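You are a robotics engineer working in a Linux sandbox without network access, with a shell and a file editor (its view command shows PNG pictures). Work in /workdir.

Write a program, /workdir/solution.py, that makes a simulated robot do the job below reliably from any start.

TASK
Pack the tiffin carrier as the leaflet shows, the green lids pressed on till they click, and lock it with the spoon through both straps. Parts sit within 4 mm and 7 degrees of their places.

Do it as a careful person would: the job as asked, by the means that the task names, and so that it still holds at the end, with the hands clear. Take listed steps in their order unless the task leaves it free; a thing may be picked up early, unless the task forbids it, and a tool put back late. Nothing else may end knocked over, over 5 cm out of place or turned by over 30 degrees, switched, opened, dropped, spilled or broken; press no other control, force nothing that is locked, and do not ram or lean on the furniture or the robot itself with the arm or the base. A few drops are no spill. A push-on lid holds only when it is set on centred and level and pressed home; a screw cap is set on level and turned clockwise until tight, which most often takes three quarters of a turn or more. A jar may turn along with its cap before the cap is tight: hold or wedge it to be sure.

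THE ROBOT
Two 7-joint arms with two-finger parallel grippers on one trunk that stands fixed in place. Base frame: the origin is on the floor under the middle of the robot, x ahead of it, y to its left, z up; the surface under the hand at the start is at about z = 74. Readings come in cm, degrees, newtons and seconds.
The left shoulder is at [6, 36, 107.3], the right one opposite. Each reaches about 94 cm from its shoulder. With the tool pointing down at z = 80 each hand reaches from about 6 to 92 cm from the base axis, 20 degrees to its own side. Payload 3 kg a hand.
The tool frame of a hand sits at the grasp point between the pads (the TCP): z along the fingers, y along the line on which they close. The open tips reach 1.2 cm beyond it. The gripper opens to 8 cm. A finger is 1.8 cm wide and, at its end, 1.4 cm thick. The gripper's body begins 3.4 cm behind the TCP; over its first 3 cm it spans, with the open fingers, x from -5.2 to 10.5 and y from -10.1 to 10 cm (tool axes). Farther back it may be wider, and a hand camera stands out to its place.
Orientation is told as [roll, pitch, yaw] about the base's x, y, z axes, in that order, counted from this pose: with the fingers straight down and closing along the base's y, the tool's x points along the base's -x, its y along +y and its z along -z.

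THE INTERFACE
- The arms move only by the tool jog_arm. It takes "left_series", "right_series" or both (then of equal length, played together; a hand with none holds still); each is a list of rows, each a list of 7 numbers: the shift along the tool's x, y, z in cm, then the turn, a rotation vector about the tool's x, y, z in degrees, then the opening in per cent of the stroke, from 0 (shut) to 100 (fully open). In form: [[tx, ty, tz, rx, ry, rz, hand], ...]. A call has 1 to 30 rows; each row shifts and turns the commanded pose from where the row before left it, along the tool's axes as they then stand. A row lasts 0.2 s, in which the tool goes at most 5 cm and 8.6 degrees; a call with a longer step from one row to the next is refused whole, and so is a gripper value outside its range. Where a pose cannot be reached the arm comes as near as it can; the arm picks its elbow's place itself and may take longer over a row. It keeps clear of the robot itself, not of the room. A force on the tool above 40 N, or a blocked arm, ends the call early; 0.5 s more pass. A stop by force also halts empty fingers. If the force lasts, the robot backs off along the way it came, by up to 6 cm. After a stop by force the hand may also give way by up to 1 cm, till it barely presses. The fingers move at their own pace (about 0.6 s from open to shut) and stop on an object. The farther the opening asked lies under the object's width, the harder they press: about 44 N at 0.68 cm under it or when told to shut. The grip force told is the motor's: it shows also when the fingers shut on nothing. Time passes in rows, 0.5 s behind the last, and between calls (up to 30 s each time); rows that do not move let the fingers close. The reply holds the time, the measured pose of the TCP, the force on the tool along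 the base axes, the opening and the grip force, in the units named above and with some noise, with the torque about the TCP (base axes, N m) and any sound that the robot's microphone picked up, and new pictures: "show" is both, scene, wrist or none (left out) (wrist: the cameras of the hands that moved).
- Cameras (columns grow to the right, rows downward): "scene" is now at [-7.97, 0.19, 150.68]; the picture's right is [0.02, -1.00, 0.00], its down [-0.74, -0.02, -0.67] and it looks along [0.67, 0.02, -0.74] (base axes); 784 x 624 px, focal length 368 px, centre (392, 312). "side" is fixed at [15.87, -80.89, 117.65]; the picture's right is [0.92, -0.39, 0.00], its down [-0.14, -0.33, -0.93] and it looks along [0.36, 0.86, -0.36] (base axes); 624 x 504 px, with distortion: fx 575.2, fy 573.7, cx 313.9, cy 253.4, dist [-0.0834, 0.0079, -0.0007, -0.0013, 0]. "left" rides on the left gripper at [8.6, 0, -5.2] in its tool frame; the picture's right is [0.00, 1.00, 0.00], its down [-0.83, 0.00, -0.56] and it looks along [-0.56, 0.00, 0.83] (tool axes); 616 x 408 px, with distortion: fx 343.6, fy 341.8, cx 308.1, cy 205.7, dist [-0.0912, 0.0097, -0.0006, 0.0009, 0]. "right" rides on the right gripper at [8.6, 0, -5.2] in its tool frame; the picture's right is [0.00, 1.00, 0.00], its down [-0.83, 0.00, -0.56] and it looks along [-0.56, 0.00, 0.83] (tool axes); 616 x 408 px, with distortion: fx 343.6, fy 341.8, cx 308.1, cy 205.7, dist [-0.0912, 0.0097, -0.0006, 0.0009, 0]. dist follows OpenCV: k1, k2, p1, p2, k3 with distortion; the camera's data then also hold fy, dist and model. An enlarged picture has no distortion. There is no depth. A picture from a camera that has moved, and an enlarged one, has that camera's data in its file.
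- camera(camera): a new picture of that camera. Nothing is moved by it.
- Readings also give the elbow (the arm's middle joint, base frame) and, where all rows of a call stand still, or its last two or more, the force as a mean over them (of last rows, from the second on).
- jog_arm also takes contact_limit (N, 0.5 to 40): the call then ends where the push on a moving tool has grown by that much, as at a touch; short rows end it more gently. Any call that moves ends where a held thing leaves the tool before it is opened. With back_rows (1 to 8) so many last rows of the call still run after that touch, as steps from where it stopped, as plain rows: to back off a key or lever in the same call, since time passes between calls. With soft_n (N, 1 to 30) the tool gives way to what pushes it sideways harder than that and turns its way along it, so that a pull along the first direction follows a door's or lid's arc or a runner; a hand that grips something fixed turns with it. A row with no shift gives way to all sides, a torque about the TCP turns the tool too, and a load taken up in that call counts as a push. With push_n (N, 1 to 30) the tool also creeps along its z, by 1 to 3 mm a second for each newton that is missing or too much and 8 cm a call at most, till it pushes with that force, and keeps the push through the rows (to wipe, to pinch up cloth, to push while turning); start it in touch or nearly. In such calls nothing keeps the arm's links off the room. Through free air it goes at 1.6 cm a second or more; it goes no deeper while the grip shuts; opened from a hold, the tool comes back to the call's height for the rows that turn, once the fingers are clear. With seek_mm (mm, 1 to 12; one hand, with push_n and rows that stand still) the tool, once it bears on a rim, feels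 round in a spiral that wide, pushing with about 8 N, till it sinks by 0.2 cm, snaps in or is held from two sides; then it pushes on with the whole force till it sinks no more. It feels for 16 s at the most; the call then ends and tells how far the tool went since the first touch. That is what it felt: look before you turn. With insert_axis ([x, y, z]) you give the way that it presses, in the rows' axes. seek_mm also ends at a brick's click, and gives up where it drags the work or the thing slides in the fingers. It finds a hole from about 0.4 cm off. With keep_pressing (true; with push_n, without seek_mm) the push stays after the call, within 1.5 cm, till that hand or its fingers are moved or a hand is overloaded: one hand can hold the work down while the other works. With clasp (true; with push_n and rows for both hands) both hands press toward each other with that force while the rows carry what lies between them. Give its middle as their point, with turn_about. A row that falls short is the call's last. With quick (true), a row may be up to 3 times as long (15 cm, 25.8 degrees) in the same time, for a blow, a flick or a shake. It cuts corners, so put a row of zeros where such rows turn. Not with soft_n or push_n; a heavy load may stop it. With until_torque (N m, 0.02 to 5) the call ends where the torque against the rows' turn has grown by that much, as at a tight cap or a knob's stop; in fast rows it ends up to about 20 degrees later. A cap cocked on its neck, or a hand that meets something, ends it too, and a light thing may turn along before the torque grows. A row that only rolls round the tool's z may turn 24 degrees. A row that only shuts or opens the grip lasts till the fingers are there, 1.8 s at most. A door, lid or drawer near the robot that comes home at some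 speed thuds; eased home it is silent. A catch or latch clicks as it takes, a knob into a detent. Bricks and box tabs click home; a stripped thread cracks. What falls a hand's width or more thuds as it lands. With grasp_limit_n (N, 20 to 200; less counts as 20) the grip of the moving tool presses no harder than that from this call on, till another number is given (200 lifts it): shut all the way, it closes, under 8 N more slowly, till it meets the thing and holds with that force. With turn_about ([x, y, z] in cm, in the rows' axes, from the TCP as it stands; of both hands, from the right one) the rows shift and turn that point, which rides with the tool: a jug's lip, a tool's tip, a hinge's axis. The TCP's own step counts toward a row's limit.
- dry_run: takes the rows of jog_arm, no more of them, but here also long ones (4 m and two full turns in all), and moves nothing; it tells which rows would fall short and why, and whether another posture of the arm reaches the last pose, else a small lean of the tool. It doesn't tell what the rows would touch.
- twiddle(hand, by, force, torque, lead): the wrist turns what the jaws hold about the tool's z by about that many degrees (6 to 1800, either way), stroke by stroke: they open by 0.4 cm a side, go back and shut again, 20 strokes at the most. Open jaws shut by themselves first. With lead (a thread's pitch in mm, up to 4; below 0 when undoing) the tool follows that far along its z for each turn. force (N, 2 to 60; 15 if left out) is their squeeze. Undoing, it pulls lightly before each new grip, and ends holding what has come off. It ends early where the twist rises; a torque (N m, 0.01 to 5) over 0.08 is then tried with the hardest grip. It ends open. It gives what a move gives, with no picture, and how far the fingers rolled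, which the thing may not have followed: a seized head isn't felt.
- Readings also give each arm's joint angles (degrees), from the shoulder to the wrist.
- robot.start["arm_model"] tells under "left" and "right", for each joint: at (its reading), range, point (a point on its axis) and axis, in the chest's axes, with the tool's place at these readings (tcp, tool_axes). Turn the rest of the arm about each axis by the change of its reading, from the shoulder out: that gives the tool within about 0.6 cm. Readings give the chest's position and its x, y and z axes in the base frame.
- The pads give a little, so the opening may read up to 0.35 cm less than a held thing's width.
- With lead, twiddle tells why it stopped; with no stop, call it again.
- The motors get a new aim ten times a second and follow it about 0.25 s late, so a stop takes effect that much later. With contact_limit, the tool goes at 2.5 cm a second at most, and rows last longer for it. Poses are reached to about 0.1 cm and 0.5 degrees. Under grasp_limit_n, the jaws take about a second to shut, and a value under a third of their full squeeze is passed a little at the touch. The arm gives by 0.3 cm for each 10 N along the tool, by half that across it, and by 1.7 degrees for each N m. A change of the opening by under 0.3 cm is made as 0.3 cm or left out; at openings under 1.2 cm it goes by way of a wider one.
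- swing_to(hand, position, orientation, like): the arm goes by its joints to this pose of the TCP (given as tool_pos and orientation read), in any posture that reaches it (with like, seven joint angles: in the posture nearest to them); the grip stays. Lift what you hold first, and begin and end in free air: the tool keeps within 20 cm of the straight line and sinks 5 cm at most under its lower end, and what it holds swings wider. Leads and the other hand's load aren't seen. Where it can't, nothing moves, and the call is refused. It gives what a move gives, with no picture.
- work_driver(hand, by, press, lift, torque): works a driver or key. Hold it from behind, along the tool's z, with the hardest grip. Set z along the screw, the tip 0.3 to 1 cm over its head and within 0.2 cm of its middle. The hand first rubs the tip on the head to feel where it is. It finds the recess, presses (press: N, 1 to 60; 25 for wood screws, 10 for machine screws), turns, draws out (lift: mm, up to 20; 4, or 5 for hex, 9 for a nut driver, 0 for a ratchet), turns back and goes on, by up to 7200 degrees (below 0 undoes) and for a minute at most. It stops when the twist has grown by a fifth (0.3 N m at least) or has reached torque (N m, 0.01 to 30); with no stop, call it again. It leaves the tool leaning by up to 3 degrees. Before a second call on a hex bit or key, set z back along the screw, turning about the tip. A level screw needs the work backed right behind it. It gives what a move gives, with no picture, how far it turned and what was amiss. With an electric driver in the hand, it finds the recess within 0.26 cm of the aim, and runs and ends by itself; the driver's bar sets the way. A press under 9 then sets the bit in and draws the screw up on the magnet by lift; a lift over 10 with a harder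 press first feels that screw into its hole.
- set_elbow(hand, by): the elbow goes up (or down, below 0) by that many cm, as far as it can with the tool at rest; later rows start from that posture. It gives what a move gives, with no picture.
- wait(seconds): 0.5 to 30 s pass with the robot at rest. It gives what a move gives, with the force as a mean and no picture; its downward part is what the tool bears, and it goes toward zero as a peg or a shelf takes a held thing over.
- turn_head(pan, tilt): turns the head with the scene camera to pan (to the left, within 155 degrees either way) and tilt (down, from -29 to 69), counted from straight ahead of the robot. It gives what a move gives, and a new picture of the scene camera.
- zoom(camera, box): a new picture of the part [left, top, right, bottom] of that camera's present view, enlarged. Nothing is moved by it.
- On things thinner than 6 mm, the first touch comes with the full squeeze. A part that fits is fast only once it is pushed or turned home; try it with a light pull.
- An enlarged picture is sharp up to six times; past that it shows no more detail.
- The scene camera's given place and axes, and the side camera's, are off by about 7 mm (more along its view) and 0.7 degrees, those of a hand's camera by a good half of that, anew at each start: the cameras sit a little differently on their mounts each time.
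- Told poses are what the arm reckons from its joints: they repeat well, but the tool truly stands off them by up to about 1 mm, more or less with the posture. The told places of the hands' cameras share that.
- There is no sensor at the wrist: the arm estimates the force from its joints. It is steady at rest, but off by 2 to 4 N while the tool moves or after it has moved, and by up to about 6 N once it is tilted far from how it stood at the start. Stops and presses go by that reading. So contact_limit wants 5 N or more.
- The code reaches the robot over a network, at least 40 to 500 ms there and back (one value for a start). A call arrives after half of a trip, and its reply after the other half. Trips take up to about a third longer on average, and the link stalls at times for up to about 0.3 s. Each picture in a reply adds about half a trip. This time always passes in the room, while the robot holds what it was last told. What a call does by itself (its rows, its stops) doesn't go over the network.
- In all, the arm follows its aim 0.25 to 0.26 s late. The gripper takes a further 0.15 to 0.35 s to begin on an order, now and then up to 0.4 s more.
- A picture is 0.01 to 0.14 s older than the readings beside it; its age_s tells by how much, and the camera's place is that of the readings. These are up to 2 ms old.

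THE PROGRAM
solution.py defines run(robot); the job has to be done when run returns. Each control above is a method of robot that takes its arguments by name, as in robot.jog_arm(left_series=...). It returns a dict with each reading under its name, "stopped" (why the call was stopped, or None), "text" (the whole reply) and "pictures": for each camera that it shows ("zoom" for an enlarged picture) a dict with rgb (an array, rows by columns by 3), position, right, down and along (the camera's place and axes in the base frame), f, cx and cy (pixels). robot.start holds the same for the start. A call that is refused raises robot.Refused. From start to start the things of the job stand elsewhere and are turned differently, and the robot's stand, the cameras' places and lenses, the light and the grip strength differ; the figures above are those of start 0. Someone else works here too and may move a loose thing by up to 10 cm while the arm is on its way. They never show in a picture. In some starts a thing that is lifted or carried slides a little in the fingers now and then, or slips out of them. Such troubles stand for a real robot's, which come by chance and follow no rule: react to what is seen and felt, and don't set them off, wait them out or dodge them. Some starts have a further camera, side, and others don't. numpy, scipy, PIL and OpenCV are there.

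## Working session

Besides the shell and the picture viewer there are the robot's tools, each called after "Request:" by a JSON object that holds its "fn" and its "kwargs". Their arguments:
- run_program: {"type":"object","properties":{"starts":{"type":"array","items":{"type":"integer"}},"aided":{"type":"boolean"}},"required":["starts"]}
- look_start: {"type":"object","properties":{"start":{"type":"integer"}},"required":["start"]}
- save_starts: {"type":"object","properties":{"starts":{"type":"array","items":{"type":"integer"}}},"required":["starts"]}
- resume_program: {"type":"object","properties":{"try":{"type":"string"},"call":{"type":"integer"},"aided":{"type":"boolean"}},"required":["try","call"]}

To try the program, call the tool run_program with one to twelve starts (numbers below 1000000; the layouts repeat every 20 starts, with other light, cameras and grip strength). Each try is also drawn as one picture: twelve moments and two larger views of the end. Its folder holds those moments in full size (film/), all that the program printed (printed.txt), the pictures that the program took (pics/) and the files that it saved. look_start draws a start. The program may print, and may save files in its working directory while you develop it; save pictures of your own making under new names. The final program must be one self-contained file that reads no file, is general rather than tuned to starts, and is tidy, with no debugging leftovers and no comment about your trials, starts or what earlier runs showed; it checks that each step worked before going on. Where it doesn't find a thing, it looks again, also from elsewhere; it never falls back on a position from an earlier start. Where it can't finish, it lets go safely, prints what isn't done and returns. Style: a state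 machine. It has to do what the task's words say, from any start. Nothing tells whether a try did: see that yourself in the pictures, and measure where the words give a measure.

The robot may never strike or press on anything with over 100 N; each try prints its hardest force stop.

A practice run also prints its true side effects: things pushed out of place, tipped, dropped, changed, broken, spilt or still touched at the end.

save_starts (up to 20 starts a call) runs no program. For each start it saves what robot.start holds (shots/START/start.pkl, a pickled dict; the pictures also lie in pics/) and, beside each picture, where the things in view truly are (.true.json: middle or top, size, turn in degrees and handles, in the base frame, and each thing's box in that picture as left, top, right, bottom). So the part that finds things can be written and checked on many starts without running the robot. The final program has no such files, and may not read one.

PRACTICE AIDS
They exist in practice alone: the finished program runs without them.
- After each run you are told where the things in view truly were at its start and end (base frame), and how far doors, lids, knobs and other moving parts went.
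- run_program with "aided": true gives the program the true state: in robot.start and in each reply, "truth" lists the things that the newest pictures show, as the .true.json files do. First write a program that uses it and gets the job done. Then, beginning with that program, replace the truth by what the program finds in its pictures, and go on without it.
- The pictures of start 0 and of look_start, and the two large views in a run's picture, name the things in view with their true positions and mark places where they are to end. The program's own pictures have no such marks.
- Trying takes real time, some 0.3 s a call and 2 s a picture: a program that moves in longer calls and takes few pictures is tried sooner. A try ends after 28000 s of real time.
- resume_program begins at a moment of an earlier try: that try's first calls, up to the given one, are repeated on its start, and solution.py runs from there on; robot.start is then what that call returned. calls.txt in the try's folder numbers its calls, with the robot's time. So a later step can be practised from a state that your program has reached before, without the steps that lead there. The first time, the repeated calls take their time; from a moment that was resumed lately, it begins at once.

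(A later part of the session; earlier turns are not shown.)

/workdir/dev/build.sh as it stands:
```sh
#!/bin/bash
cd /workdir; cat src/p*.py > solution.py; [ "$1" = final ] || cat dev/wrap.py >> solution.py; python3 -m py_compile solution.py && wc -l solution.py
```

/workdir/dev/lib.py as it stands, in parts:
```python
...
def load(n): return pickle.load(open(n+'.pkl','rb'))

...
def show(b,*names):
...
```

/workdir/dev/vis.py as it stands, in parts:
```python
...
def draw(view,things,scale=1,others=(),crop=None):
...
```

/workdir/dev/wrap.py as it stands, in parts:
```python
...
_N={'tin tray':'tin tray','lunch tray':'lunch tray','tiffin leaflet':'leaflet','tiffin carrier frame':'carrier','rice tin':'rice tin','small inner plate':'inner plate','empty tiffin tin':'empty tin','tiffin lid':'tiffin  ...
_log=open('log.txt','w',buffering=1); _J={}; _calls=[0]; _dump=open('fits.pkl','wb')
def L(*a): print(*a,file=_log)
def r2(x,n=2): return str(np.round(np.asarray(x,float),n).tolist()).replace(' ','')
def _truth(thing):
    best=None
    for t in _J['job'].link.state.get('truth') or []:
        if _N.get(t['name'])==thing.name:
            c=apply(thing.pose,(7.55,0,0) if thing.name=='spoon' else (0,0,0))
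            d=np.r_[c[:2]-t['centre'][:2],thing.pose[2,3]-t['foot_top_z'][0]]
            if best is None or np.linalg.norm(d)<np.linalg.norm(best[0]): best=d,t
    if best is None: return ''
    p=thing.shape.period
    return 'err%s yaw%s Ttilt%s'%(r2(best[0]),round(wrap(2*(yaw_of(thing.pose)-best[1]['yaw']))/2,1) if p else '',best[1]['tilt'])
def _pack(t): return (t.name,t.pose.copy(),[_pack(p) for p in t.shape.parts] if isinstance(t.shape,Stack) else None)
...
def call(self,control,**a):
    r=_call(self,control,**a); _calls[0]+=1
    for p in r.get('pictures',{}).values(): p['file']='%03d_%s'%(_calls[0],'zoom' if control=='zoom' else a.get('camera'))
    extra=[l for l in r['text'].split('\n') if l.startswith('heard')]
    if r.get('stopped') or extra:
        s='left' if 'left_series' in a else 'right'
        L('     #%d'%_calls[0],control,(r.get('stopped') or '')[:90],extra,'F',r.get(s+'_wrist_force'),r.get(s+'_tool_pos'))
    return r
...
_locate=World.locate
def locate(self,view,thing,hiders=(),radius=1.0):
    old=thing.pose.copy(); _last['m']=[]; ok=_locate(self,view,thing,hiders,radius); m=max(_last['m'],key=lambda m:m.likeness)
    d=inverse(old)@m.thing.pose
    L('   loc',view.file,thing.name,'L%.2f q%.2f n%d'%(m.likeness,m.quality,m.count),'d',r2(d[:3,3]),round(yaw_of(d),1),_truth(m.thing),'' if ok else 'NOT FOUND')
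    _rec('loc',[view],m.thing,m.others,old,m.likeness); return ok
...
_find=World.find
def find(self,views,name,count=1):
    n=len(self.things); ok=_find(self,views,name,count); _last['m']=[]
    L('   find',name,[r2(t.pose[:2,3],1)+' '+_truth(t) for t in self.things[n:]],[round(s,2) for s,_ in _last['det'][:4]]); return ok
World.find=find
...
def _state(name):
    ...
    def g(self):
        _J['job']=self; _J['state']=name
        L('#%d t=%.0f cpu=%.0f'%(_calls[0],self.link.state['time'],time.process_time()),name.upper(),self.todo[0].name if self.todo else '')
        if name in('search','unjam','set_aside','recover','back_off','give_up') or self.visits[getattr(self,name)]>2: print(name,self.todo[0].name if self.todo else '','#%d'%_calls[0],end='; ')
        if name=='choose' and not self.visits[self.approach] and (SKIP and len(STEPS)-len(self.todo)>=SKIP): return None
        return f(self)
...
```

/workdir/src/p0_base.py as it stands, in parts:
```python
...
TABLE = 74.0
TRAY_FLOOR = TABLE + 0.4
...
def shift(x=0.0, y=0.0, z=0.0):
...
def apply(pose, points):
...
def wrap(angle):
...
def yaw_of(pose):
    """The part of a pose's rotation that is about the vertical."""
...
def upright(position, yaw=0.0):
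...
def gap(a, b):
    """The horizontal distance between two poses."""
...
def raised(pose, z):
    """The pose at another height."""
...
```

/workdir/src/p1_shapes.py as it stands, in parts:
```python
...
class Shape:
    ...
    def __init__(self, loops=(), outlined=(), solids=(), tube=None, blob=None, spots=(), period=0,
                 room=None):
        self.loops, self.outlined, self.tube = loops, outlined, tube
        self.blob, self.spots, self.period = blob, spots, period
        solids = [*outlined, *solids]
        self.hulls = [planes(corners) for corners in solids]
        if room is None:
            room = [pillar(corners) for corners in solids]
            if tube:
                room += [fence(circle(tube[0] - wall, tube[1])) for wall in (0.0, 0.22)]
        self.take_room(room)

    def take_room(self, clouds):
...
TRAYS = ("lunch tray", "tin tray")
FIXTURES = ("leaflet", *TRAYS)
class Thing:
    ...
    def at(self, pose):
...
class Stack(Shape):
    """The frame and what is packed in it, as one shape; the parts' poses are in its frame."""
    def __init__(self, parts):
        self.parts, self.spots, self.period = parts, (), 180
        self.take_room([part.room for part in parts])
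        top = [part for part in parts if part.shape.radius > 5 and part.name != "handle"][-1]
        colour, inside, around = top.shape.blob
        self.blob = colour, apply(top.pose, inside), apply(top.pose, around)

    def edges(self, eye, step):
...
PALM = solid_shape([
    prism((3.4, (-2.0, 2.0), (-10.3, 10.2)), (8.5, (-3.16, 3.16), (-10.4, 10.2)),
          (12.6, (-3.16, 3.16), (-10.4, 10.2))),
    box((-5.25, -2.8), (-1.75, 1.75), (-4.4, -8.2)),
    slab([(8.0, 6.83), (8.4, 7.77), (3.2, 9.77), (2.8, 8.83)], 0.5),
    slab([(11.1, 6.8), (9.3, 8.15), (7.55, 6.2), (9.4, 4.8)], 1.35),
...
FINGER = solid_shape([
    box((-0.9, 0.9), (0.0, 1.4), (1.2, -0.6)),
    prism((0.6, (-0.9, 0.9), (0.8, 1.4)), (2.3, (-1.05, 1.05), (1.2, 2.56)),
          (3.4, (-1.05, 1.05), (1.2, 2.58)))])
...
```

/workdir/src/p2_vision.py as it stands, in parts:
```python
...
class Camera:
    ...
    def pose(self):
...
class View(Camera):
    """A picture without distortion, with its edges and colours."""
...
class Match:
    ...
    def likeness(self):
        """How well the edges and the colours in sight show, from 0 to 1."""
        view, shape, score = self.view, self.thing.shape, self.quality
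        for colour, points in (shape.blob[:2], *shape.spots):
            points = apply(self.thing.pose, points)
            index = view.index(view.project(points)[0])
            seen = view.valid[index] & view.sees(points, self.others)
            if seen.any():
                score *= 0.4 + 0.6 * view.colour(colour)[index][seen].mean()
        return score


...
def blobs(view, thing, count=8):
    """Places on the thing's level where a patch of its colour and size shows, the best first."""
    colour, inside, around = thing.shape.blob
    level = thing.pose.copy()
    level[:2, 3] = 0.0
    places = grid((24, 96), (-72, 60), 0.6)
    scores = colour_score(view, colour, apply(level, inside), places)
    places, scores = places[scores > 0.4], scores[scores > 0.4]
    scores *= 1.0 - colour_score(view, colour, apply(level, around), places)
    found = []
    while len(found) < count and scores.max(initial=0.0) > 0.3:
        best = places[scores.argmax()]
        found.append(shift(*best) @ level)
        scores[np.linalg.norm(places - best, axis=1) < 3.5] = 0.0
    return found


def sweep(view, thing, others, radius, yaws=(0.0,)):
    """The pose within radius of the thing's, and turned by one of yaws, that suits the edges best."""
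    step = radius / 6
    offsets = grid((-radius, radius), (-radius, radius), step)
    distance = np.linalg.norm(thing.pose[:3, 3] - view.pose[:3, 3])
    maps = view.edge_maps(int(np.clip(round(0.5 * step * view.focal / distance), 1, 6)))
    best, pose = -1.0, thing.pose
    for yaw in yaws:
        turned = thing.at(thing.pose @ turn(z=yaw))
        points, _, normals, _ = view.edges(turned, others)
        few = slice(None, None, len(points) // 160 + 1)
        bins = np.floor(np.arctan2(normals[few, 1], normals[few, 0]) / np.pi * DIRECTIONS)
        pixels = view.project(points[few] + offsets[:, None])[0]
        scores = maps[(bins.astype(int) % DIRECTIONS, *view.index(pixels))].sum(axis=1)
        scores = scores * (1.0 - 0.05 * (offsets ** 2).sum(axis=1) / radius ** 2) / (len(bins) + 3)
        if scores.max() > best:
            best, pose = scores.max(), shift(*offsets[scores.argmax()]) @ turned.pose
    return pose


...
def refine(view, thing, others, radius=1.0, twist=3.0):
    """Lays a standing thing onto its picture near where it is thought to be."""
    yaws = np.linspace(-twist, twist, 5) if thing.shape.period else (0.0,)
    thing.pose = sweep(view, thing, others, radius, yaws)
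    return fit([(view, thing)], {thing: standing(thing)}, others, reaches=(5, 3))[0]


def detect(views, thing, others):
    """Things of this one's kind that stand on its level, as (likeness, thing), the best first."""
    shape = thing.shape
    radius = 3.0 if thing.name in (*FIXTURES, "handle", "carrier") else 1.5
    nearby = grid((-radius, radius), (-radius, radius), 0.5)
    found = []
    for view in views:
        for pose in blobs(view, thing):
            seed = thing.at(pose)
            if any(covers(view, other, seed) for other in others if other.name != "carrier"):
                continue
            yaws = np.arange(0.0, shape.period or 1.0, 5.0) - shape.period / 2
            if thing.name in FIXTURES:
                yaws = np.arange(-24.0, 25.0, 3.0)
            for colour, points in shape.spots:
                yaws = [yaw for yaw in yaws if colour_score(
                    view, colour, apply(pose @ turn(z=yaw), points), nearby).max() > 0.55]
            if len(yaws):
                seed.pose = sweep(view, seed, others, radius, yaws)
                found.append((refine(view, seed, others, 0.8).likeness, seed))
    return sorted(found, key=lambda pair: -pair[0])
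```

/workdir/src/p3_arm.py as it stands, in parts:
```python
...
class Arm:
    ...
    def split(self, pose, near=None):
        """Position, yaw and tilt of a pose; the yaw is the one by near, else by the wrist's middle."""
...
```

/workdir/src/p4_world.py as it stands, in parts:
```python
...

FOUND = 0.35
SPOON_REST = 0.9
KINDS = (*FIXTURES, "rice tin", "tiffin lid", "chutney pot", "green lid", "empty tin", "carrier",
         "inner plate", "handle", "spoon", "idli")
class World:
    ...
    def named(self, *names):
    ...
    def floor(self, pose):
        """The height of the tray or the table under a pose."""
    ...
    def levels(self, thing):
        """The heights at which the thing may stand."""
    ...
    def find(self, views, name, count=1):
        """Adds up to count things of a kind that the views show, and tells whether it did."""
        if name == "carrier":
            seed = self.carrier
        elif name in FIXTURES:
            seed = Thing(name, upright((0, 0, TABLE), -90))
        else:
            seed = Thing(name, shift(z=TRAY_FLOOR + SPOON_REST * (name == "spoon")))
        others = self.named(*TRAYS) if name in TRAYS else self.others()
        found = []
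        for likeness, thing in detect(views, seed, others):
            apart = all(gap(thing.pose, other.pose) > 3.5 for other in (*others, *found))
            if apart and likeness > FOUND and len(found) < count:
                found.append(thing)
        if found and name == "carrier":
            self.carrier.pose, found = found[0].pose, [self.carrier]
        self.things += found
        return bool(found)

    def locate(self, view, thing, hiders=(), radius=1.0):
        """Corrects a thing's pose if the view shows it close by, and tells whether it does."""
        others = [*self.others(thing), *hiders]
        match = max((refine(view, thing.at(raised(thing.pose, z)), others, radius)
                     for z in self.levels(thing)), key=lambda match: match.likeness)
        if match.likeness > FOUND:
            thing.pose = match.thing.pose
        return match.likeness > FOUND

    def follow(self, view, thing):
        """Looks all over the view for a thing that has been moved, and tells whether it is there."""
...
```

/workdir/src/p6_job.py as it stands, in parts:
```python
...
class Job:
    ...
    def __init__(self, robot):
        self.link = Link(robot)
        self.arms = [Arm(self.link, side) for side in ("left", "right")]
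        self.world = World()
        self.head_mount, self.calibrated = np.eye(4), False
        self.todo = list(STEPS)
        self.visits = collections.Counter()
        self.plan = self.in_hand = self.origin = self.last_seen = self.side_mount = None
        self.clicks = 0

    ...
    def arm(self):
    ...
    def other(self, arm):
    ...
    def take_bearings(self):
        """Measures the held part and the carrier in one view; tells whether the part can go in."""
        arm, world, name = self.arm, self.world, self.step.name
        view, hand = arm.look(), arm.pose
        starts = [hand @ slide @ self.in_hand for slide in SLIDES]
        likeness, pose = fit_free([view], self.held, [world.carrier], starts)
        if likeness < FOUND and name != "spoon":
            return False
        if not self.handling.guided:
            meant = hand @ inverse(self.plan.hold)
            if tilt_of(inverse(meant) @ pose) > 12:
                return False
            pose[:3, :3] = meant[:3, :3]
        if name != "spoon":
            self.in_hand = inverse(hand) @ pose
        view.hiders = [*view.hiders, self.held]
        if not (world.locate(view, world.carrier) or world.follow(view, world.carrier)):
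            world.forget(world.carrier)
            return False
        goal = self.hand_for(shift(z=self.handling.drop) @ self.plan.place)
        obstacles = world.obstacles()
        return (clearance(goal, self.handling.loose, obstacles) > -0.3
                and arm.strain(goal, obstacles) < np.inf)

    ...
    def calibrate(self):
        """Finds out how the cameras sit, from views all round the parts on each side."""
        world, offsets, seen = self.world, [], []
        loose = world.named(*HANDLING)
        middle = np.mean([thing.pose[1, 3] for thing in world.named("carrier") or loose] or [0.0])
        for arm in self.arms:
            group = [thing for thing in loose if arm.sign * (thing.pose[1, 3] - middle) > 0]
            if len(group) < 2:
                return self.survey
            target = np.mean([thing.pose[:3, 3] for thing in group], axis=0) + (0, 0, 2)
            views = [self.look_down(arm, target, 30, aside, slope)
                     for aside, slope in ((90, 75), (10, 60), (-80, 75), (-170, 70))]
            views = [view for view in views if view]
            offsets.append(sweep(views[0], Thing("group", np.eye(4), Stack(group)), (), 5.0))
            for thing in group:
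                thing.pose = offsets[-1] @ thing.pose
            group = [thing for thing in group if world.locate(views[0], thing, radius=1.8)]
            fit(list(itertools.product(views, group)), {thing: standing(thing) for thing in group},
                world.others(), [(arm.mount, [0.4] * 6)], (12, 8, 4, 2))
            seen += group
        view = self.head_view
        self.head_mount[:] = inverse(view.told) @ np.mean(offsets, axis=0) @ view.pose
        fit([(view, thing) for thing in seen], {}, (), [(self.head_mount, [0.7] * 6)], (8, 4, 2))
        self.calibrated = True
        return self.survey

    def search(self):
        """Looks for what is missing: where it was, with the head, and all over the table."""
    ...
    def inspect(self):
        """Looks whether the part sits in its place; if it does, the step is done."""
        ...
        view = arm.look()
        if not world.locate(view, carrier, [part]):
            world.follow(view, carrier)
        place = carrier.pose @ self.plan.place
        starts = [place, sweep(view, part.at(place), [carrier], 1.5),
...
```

```bash
cd /workdir && python3 - <<'EOF'
import re
def sub(f,a,b,n=1):
    s=open(f).read(); assert s.count(a)>=1,(f,a); open(f,'w').write(s.replace(a,b) if n==0 else s.replace(a,b,n))
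# shapes: colours list
sub('src/p1_shapes.py','''        self.blob, self.spots, self.period = blob, spots, period
''','''        self.blob, self.spots, self.period = blob, spots, period
        self.colours = [blob[:2], *spots] if blob else []
''')
sub('src/p1_shapes.py','''        self.parts, self.spots, self.period = parts, (), 180
        self.take_room([part.room for part in parts])
        top = [part for part in parts if part.shape.radius > 5 and part.name != "handle"][-1]
        colour, inside, around = top.shape.blob
        self.blob = colour, apply(top.pose, inside), apply(top.pose, around)
''','''        self.parts, self.period = parts, 180
        self.blob, self.spots, self.colours = parts[0].shape.blob, (), ()
        self.take_room([part.room for part in parts])
''')
sub('src/p2_vision.py','''        view, shape, score = self.view, self.thing.shape, self.quality
        for colour, points in (shape.blob[:2], *shape.spots):''','''        view, score = self.view, self.quality
        for colour, points in self.thing.shape.colours:''')
sub('src/p2_vision.py','''    step = radius / 6
''','''    step = min(radius / 6, 0.6)
''')
sub('src/p2_vision.py','''    yaws = np.linspace(-twist, twist, 5) if thing.shape.period else (0.0,)
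    thing.pose = sweep(view, thing, others, radius, yaws)
''','''    yaws = np.linspace(-twist, twist, 5 + 2 * int(twist / 5)) if thing.shape.period else (0.0,)
    thing.pose = sweep(view, thing, others, radius, yaws)
    if radius > 2.0:
        return refine(view, thing, others)
''')
sub('src/p4_world.py','''        if name == "carrier":
            seed = self.carrier
        elif name in FIXTURES:
            seed = Thing(name, upright((0, 0, TABLE), -90))
        else:
            seed = Thing(name, shift(z=TRAY_FLOOR + SPOON_REST * (name == "spoon")))
        others = self.named(*TRAYS) if name in TRAYS else self.others()
        found = []
        for likeness, thing in detect(views, seed, others):
            apart = all(gap(thing.pose, other.pose) > 3.5 for other in (*others, *found))
            if apart and likeness > FOUND and len(found) < count:
                found.append(thing)
''','''        if name == "carrier":
            seed = self.carrier
        elif name in FIXTURES:
            seed = Thing(name, upright((0, 0, TABLE), -90))
        else:
            seed = Thing(name, shift(z=TRAY_FLOOR + SPOON_REST * (name == "spoon")))
        others = self.named(*TRAYS) if name in TRAYS else self.others()
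        if name == "carrier" and len(seed.shape.parts) > 1:
            matches = [refine(view, seed.at(seed.pose), others, *FAR) for view in views]
            candidates = [(match.likeness, match.thing) for match in matches]
        else:
            candidates = detect(views, seed, others)
        found = []
        for likeness, thing in sorted(candidates, key=lambda pair: -pair[0]):
            apart = all(gap(thing.pose, other.pose) > 3.5 for other in (*others, *found))
            if apart and likeness > (0.2 if name in FIXTURES else FOUND) and len(found) < count:
                found.append(thing)
''')
sub('src/p2_vision.py','''as (likeness, thing), the best first."""''','''as (likeness, thing)."""''')
sub('src/p2_vision.py','''    return sorted(found, key=lambda pair: -pair[0])''','''    return found''')
sub('src/p4_world.py','''    def locate(self, view, thing, hiders=(), radius=1.0):
        """Corrects a thing's pose if the view shows it close by, and tells whether it does."""
        others = [*self.others(thing), *hiders]
        match = max((refine(view, thing.at(raised(thing.pose, z)), others, radius)
                     for z in self.levels(thing)), key=lambda match: match.likeness)
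        if match.likeness > FOUND:
''','''    def locate(self, view, thing, hiders=()):
        """Corrects a thing's pose if the view shows it close by, and tells whether it does."""
        others = [*self.others(thing), *hiders]
        near, far = (max((refine(view, thing.at(raised(thing.pose, z)), others, *reach)
                          for z in self.levels(thing)), key=lambda match: match.likeness)
                     for reach in ((), FAR if thing is self.carrier else (2.5, 8.0)))
        match = far if far.likeness > near.likeness + 0.08 else near
        if match.likeness > FOUND:
''')
sub('src/p4_world.py','''FOUND = 0.35
''','''FOUND = 0.35
FAR = (11.0, 15.0)
''')
sub('src/p6_job.py','''        if not (world.locate(view, world.carrier) or world.follow(view, world.carrier)):''','''        if not world.locate(view, world.carrier):''')
sub('src/p6_job.py','''        if not world.locate(view, carrier, [part]):
            world.follow(view, carrier)
''','''        world.locate(view, carrier, [part])
''')
sub('src/p6_job.py','''            group = [thing for thing in loose if arm.sign * (thing.pose[1, 3] - middle) > 0]
''','''            group = [thing for thing in loose if arm.sign * (thing.pose[1, 3] - middle) > 0
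                     and world.floor(thing.pose) > TABLE]
''')
sub('src/p6_job.py','''            group = [thing for thing in group if world.locate(views[0], thing, radius=1.8)]
''','''            group = [thing for thing in group
                     if refine(views[0], thing, world.others(thing), 1.8).likeness > FOUND]
''')
sub('src/p6_job.py','''        self.plan = self.in_hand = self.origin = self.last_seen = self.side_mount = None
''','''        self.plan = self.in_hand = self.origin = self.last_seen = None
        self.head_view = self.side_mount = self.lid = None
''')
# wrapper
sub('dev/wrap.py',"""    for p in r.get('pictures',{}).values(): p['file']='%03d_%s'%(_calls[0],'zoom' if control=='zoom' else a.get('camera'))
""","""    for p in r.get('pictures',{}).values(): _calls[1]+=1; p['file']='p%d%s'%(_calls[1],a.get('camera','s')[0].upper() if control=='zoom' else a.get('camera','s')[0])
""")
sub('dev/wrap.py','_calls=[0]','_calls=[0,0]')
sub('dev/wrap.py','''def locate(self,view,thing,hiders=(),radius=1.0):
    old=thing.pose.copy(); _last['m']=[]; ok=_locate(self,view,thing,hiders,radius); m=max(_last['m'],key=lambda m:m.likeness)
''','''def locate(self,view,thing,hiders=()):
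    old=thing.pose.copy(); _last['m']=[]; ok=_locate(self,view,thing,hiders); m=next((m for m in _last['m'] if m.thing.pose is thing.pose),None) or max(_last['m'],key=lambda m:m.likeness)
''')
sub('dev/wrap.py',"""    n=len(self.things); ok=_find(self,views,name,count); _last['m']=[]
    L('   find',name,[r2(t.pose[:2,3],1)+' '+_truth(t) for t in self.things[n:]],[round(s,2) for s,_ in _last['det'][:4]]); return ok""",
"""    n=len(self.things); _last['det']=[]; _last['m']=[]; ok=_find(self,views,name,count)
    L('   find',views[0].file,name,*[r2(t.pose[:2,3],1)+' '+_truth(t) for t in self.things[n:]],r2(sorted([s for s,_ in _last['det']] or [m.likeness for m in _last['m']])[::-1][:4])); _last['m']=[]; return ok""")
sub('dev/wrap.py',"""if name in('search','unjam','set_aside','recover','back_off','give_up') or self.visits[getattr(self,name)]>2: print(""","""if name in('search','unjam','set_aside','recover','back_off','give_up') and self.visits[getattr(self,name)]<3: print(""")
sub('dev/wrap.py',"'err%s yaw%s Ttilt%s'%(r2(best[0]),round(wrap(2*(yaw_of(thing.pose)-best[1]['yaw']))/2,1) if p else '',best[1]['tilt'])","'err%s'%r2(best[0])+(' yaw%.1f'%(wrap(2*(yaw_of(thing.pose)-best[1]['yaw']))/2) if p else '')+(' TILT%s'%best[1]['tilt'] if best[1]['tilt'] else '')")
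EOF
cat >> dev/vis.py <<'EOF'
import json,re,os
from PIL import Image
def picfile(run,name):
    fs=[f for f in sorted(glob.glob(run+'/pics/*.png'),key=lambda f:int(os.path.basename(f).split('_')[0])) if not os.path.basename(f).startswith('000_')]
    return fs[int(re.search(r'\d+',name).group())-1]
def load_pic(f):
    p=json.load(open(f[:-4]+'.json')); p['rgb']=np.array(Image.open(f).convert('RGB')); return p
def unpack(t):
    n,p,parts=t
    sh=Stack([unpack(q) for q in parts]) if parts else {'finger':FINGER,'palm':PALM}.get(n)
    return Thing(n,p.copy(),sh)
def fits(run):
    out=[];f=open(run+'/fits.pkl','rb')
    while True:
        try: out.append(pickle.load(f))
        except Exception: return out
def views_of(run,rec): return [View(load_pic(picfile(run,n)),m,[unpack(h) for h in hs]) for n,m,hs in rec['views']]
EOF
cat > dev/show.py <<'EOF'
# usage: show.py run scale pic[:thing] ...  -> /tmp/show.png, draws recorded fits on the pictures
import sys; sys.path.insert(0,'/workdir/dev')
from vis import *
run='/workdir/runs/'+sys.argv[1]; scale=float(sys.argv[2]); R=fits(run); ims=[]
for a in sys.argv[3:]:
    name,_,which=a.partition(':')
    recs=[(r,i) for r in R for i,v in enumerate(r['views']) if v[0]==name and which in r['thing'][0]]
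    if not recs or which=='raw':
        im=cv2.imread(picfile(run,name)); ims.append(cv2.resize(im,None,fx=scale,fy=scale,interpolation=cv2.INTER_CUBIC)); continue
    r,i=recs[-1]; v=views_of(run,r)[i]; things=[unpack(q['thing']) for q,_ in recs]
    others=[unpack(o) for o in r['others'] if not any(o[0]==t.name and np.linalg.norm(o[1][:3,3]-t.pose[:3,3])<2 for t in things)]
    v.hiders=[h for h in v.hiders if not any(h.name==t.name and np.linalg.norm(h.pose[:3,3]-t.pose[:3,3])<2 for t in things)]
    ims.append(draw(v,things,scale,others,crop=40 if which else None))
for k,im in enumerate(ims): cv2.imwrite('/tmp/s%d.png'%k,im)
H=max(i.shape[0] for i in ims); W=max(i.shape[1] for i in ims); cols=min(len(ims),max(1,1500//W)); rows=-(-len(ims)//cols)
M=np.zeros((H*rows,W*cols,3),np.uint8)
for k,im in enumerate(ims): M[k//cols*H:k//cols*H+im.shape[0],k%cols*W:k%cols*W+im.shape[1]]=im
cv2.imwrite('/tmp/show.png',M); print(M.shape)
EOF
dev/build.sh; python3 -c "
import json
for t in json.load(open('start0/pics/000_scene.true.json')) if __import__('os').path.exists('start0/pics/000_scene.true.json') else []: print(t)" | head -3; ls shots | head -30
```

```text
1845 solution.py
0
1
10
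11
12
13
14
15
16
17
18
19
2
3
4
5
6
7
8
9
```

Request:
{"fn": "run_program", "kwargs": {"starts": [0,1], "aided": true}}

```text
start 0: the program ran to its end; ended at 1169 s after 509 calls; force stops 0; side effects: none; picture: runs/016_start0/film.png
truly, at the start (base frame, cm): tiffin carrier frame middle [61.7, 0.0, 83.3], turned 105.0 degrees; rice tin middle [46.0, 21.1, 77.0], turned -93.0 degrees; small inner plate middle [64.0, -34.5, 75.2], turned -90.0 degrees; empty tiffin tin middle [46.8, 37.5, 77.0], turned -93.0 degrees; empty tiffin tin middle [63.9, 20.8, 77.0], turned -77.0 degrees; tiffin lid middle [62.9, 39.1, 75.6], turned -175.0 degrees; tiffin handle middle [65.8, -18.9, 77.3], turned -90.0 degrees; long locking spoon middle [43.3, -25.8, 75.7], turned -90.0 degrees; chutney pot middle [50.3, -14.7, 75.7], turned -90.0 degrees; small white idli middle [51.8, -29.7, 75.5], turned -90.0 degrees; chutney pot middle [50.3, -22.2, 75.7], turned -90.0 degrees; small white idli middle [51.8, -37.2, 75.5], turned -90.0 degrees; green pot lid middle [58.1, -14.7, 74.9], turned -90.0 degrees; green pot lid middle [73.5, -23.9, 74.5], turned -95.0 degrees; lunch tray middle [54.8, -25.7, 74.9], turned -90.0 degrees; tin tray middle [54.2, 28.9, 74.7], turned -93.0 degrees
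truly, at the end (base frame, cm): tiffin carrier frame middle [61.9, -0.1, 83.3], turned 107.0 degrees; rice tin middle [61.9, 0.0, 77.0], turned -73.0 degrees; small inner plate middle [61.9, 0.1, 78.0], turned -135.0 degrees; empty tiffin tin middle [61.9, 0.0, 86.2], turned -74.0 degrees; empty tiffin tin middle [61.8, 0.0, 81.6], turned -73.0 degrees; tiffin lid middle [62.9, 39.1, 75.6], turned -175.0 degrees; tiffin handle middle [65.9, -19.0, 77.3], turned -90.0 degrees; long locking spoon middle [43.4, -25.9, 75.7], turned -90.0 degrees; chutney pot middle [62.5, -2.5, 80.9], turned -98.0 degrees; small white idli middle [52.0, -29.9, 75.5], turned -92.0 degrees; chutney pot middle [61.0, 2.5, 80.9], turned -103.0 degrees; small white idli middle [51.8, -37.2, 75.5], turned -90.0 degrees; green pot lid middle [61.0, 2.6, 82.3], turned -122.0 degrees; green pot lid middle [62.5, -2.5, 82.3], turned 26.0 degrees; yellow t-shirt middle [60.4, 76.7, 76.8], its own corners (two of the hem, then the upper outer ends) [[58.1, 71.6, 74.1], [52.6, 81.8, 74.2], [52.2, 81.1, 74.2], [65.1, 74.3, 74.1]], the middle of its top edge [66.2, 81.5, 74.5], 19% lying open
unjam chutney pot #173; unjam green lid #303; set_aside green lid #308; give_up idli #508; Not done: idli, idli, tiffin lid, handle, spoon
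t=1168 cpu=73 calls=509

start 1: the program ran to its end; ended at 573 s after 293 calls; force stops 0; side effects: none; picture: runs/016_start1/film.png
truly, at the start (base frame, cm): tiffin carrier frame middle [55.1, -2.6, 83.3], turned -175.0 degrees; rice tin middle [43.0, 14.4, 77.0], turned -89.0 degrees; small inner plate middle [59.0, -39.5, 75.2], turned -90.0 degrees; empty tiffin tin middle [42.7, 30.8, 77.0], turned -89.0 degrees; empty tiffin tin middle [58.6, 14.7, 77.0], turned -89.0 degrees; tiffin lid middle [58.3, 31.1, 75.6], turned -89.0 degrees; tiffin handle middle [60.8, -23.9, 77.3], turned -90.0 degrees; long locking spoon middle [38.3, -30.8, 75.7], turned -90.0 degrees; chutney pot middle [45.3, -19.7, 75.7], turned -90.0 degrees; small white idli middle [46.8, -34.7, 75.5], turned -90.0 degrees; chutney pot middle [71.6, -34.5, 75.3], turned 140.0 degrees; small white idli middle [46.8, -42.2, 75.5], turned -90.0 degrees; green pot lid middle [53.1, -19.7, 74.9], turned -90.0 degrees; green pot lid middle [53.4, -30.2, 74.9], turned -113.0 degrees; tin tray middle [50.7, 22.8, 74.7], turned -89.0 degrees; lunch tray middle [49.8, -30.7, 74.9], turned -90.0 degrees
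truly, at the end (base frame, cm): tiffin carrier frame middle [55.2, -2.5, 83.3], turned -173.0 degrees; rice tin middle [55.2, -2.5, 77.0], turned 6.0 degrees; small inner plate middle [55.2, -2.5, 78.0], turned 40.0 degrees; empty tiffin tin middle [42.7, 30.8, 77.0], turned -89.0 degrees; empty tiffin tin middle [55.1, -2.6, 81.6], turned -173.0 degrees; tiffin lid middle [58.3, 31.1, 75.6], turned -89.0 degrees; tiffin handle middle [60.8, -23.9, 77.3], turned -90.0 degrees; long locking spoon middle [38.3, -30.8, 75.7], turned -90.0 degrees; chutney pot middle [52.6, -2.8, 80.9], turned 159.0 degrees; small white idli middle [46.8, -34.7, 75.5], turned -90.0 degrees; chutney pot middle [57.7, -2.4, 80.9], turned 44.0 degrees; small white idli middle [46.8, -42.2, 75.5], turned -90.0 degrees; green pot lid middle [53.1, -19.7, 74.9], turned -90.0 degrees; green pot lid middle [53.4, -30.2, 74.9], turned -113.0 degrees; yellow t-shirt middle [55.4, 71.7, 76.8], its own corners (two of the hem, then the upper outer ends) [[53.1, 66.6, 74.1], [47.6, 76.8, 74.2], [47.2, 76.1, 74.2], [60.1, 69.3, 74.1]], the middle of its top edge [61.2, 76.5, 74.5], 19% lying open
give_up green lid #291; Not done: green lid, green lid, empty tin, idli, idli, tiffin lid, handle, spoon
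t=573 cpu=50 calls=293
```

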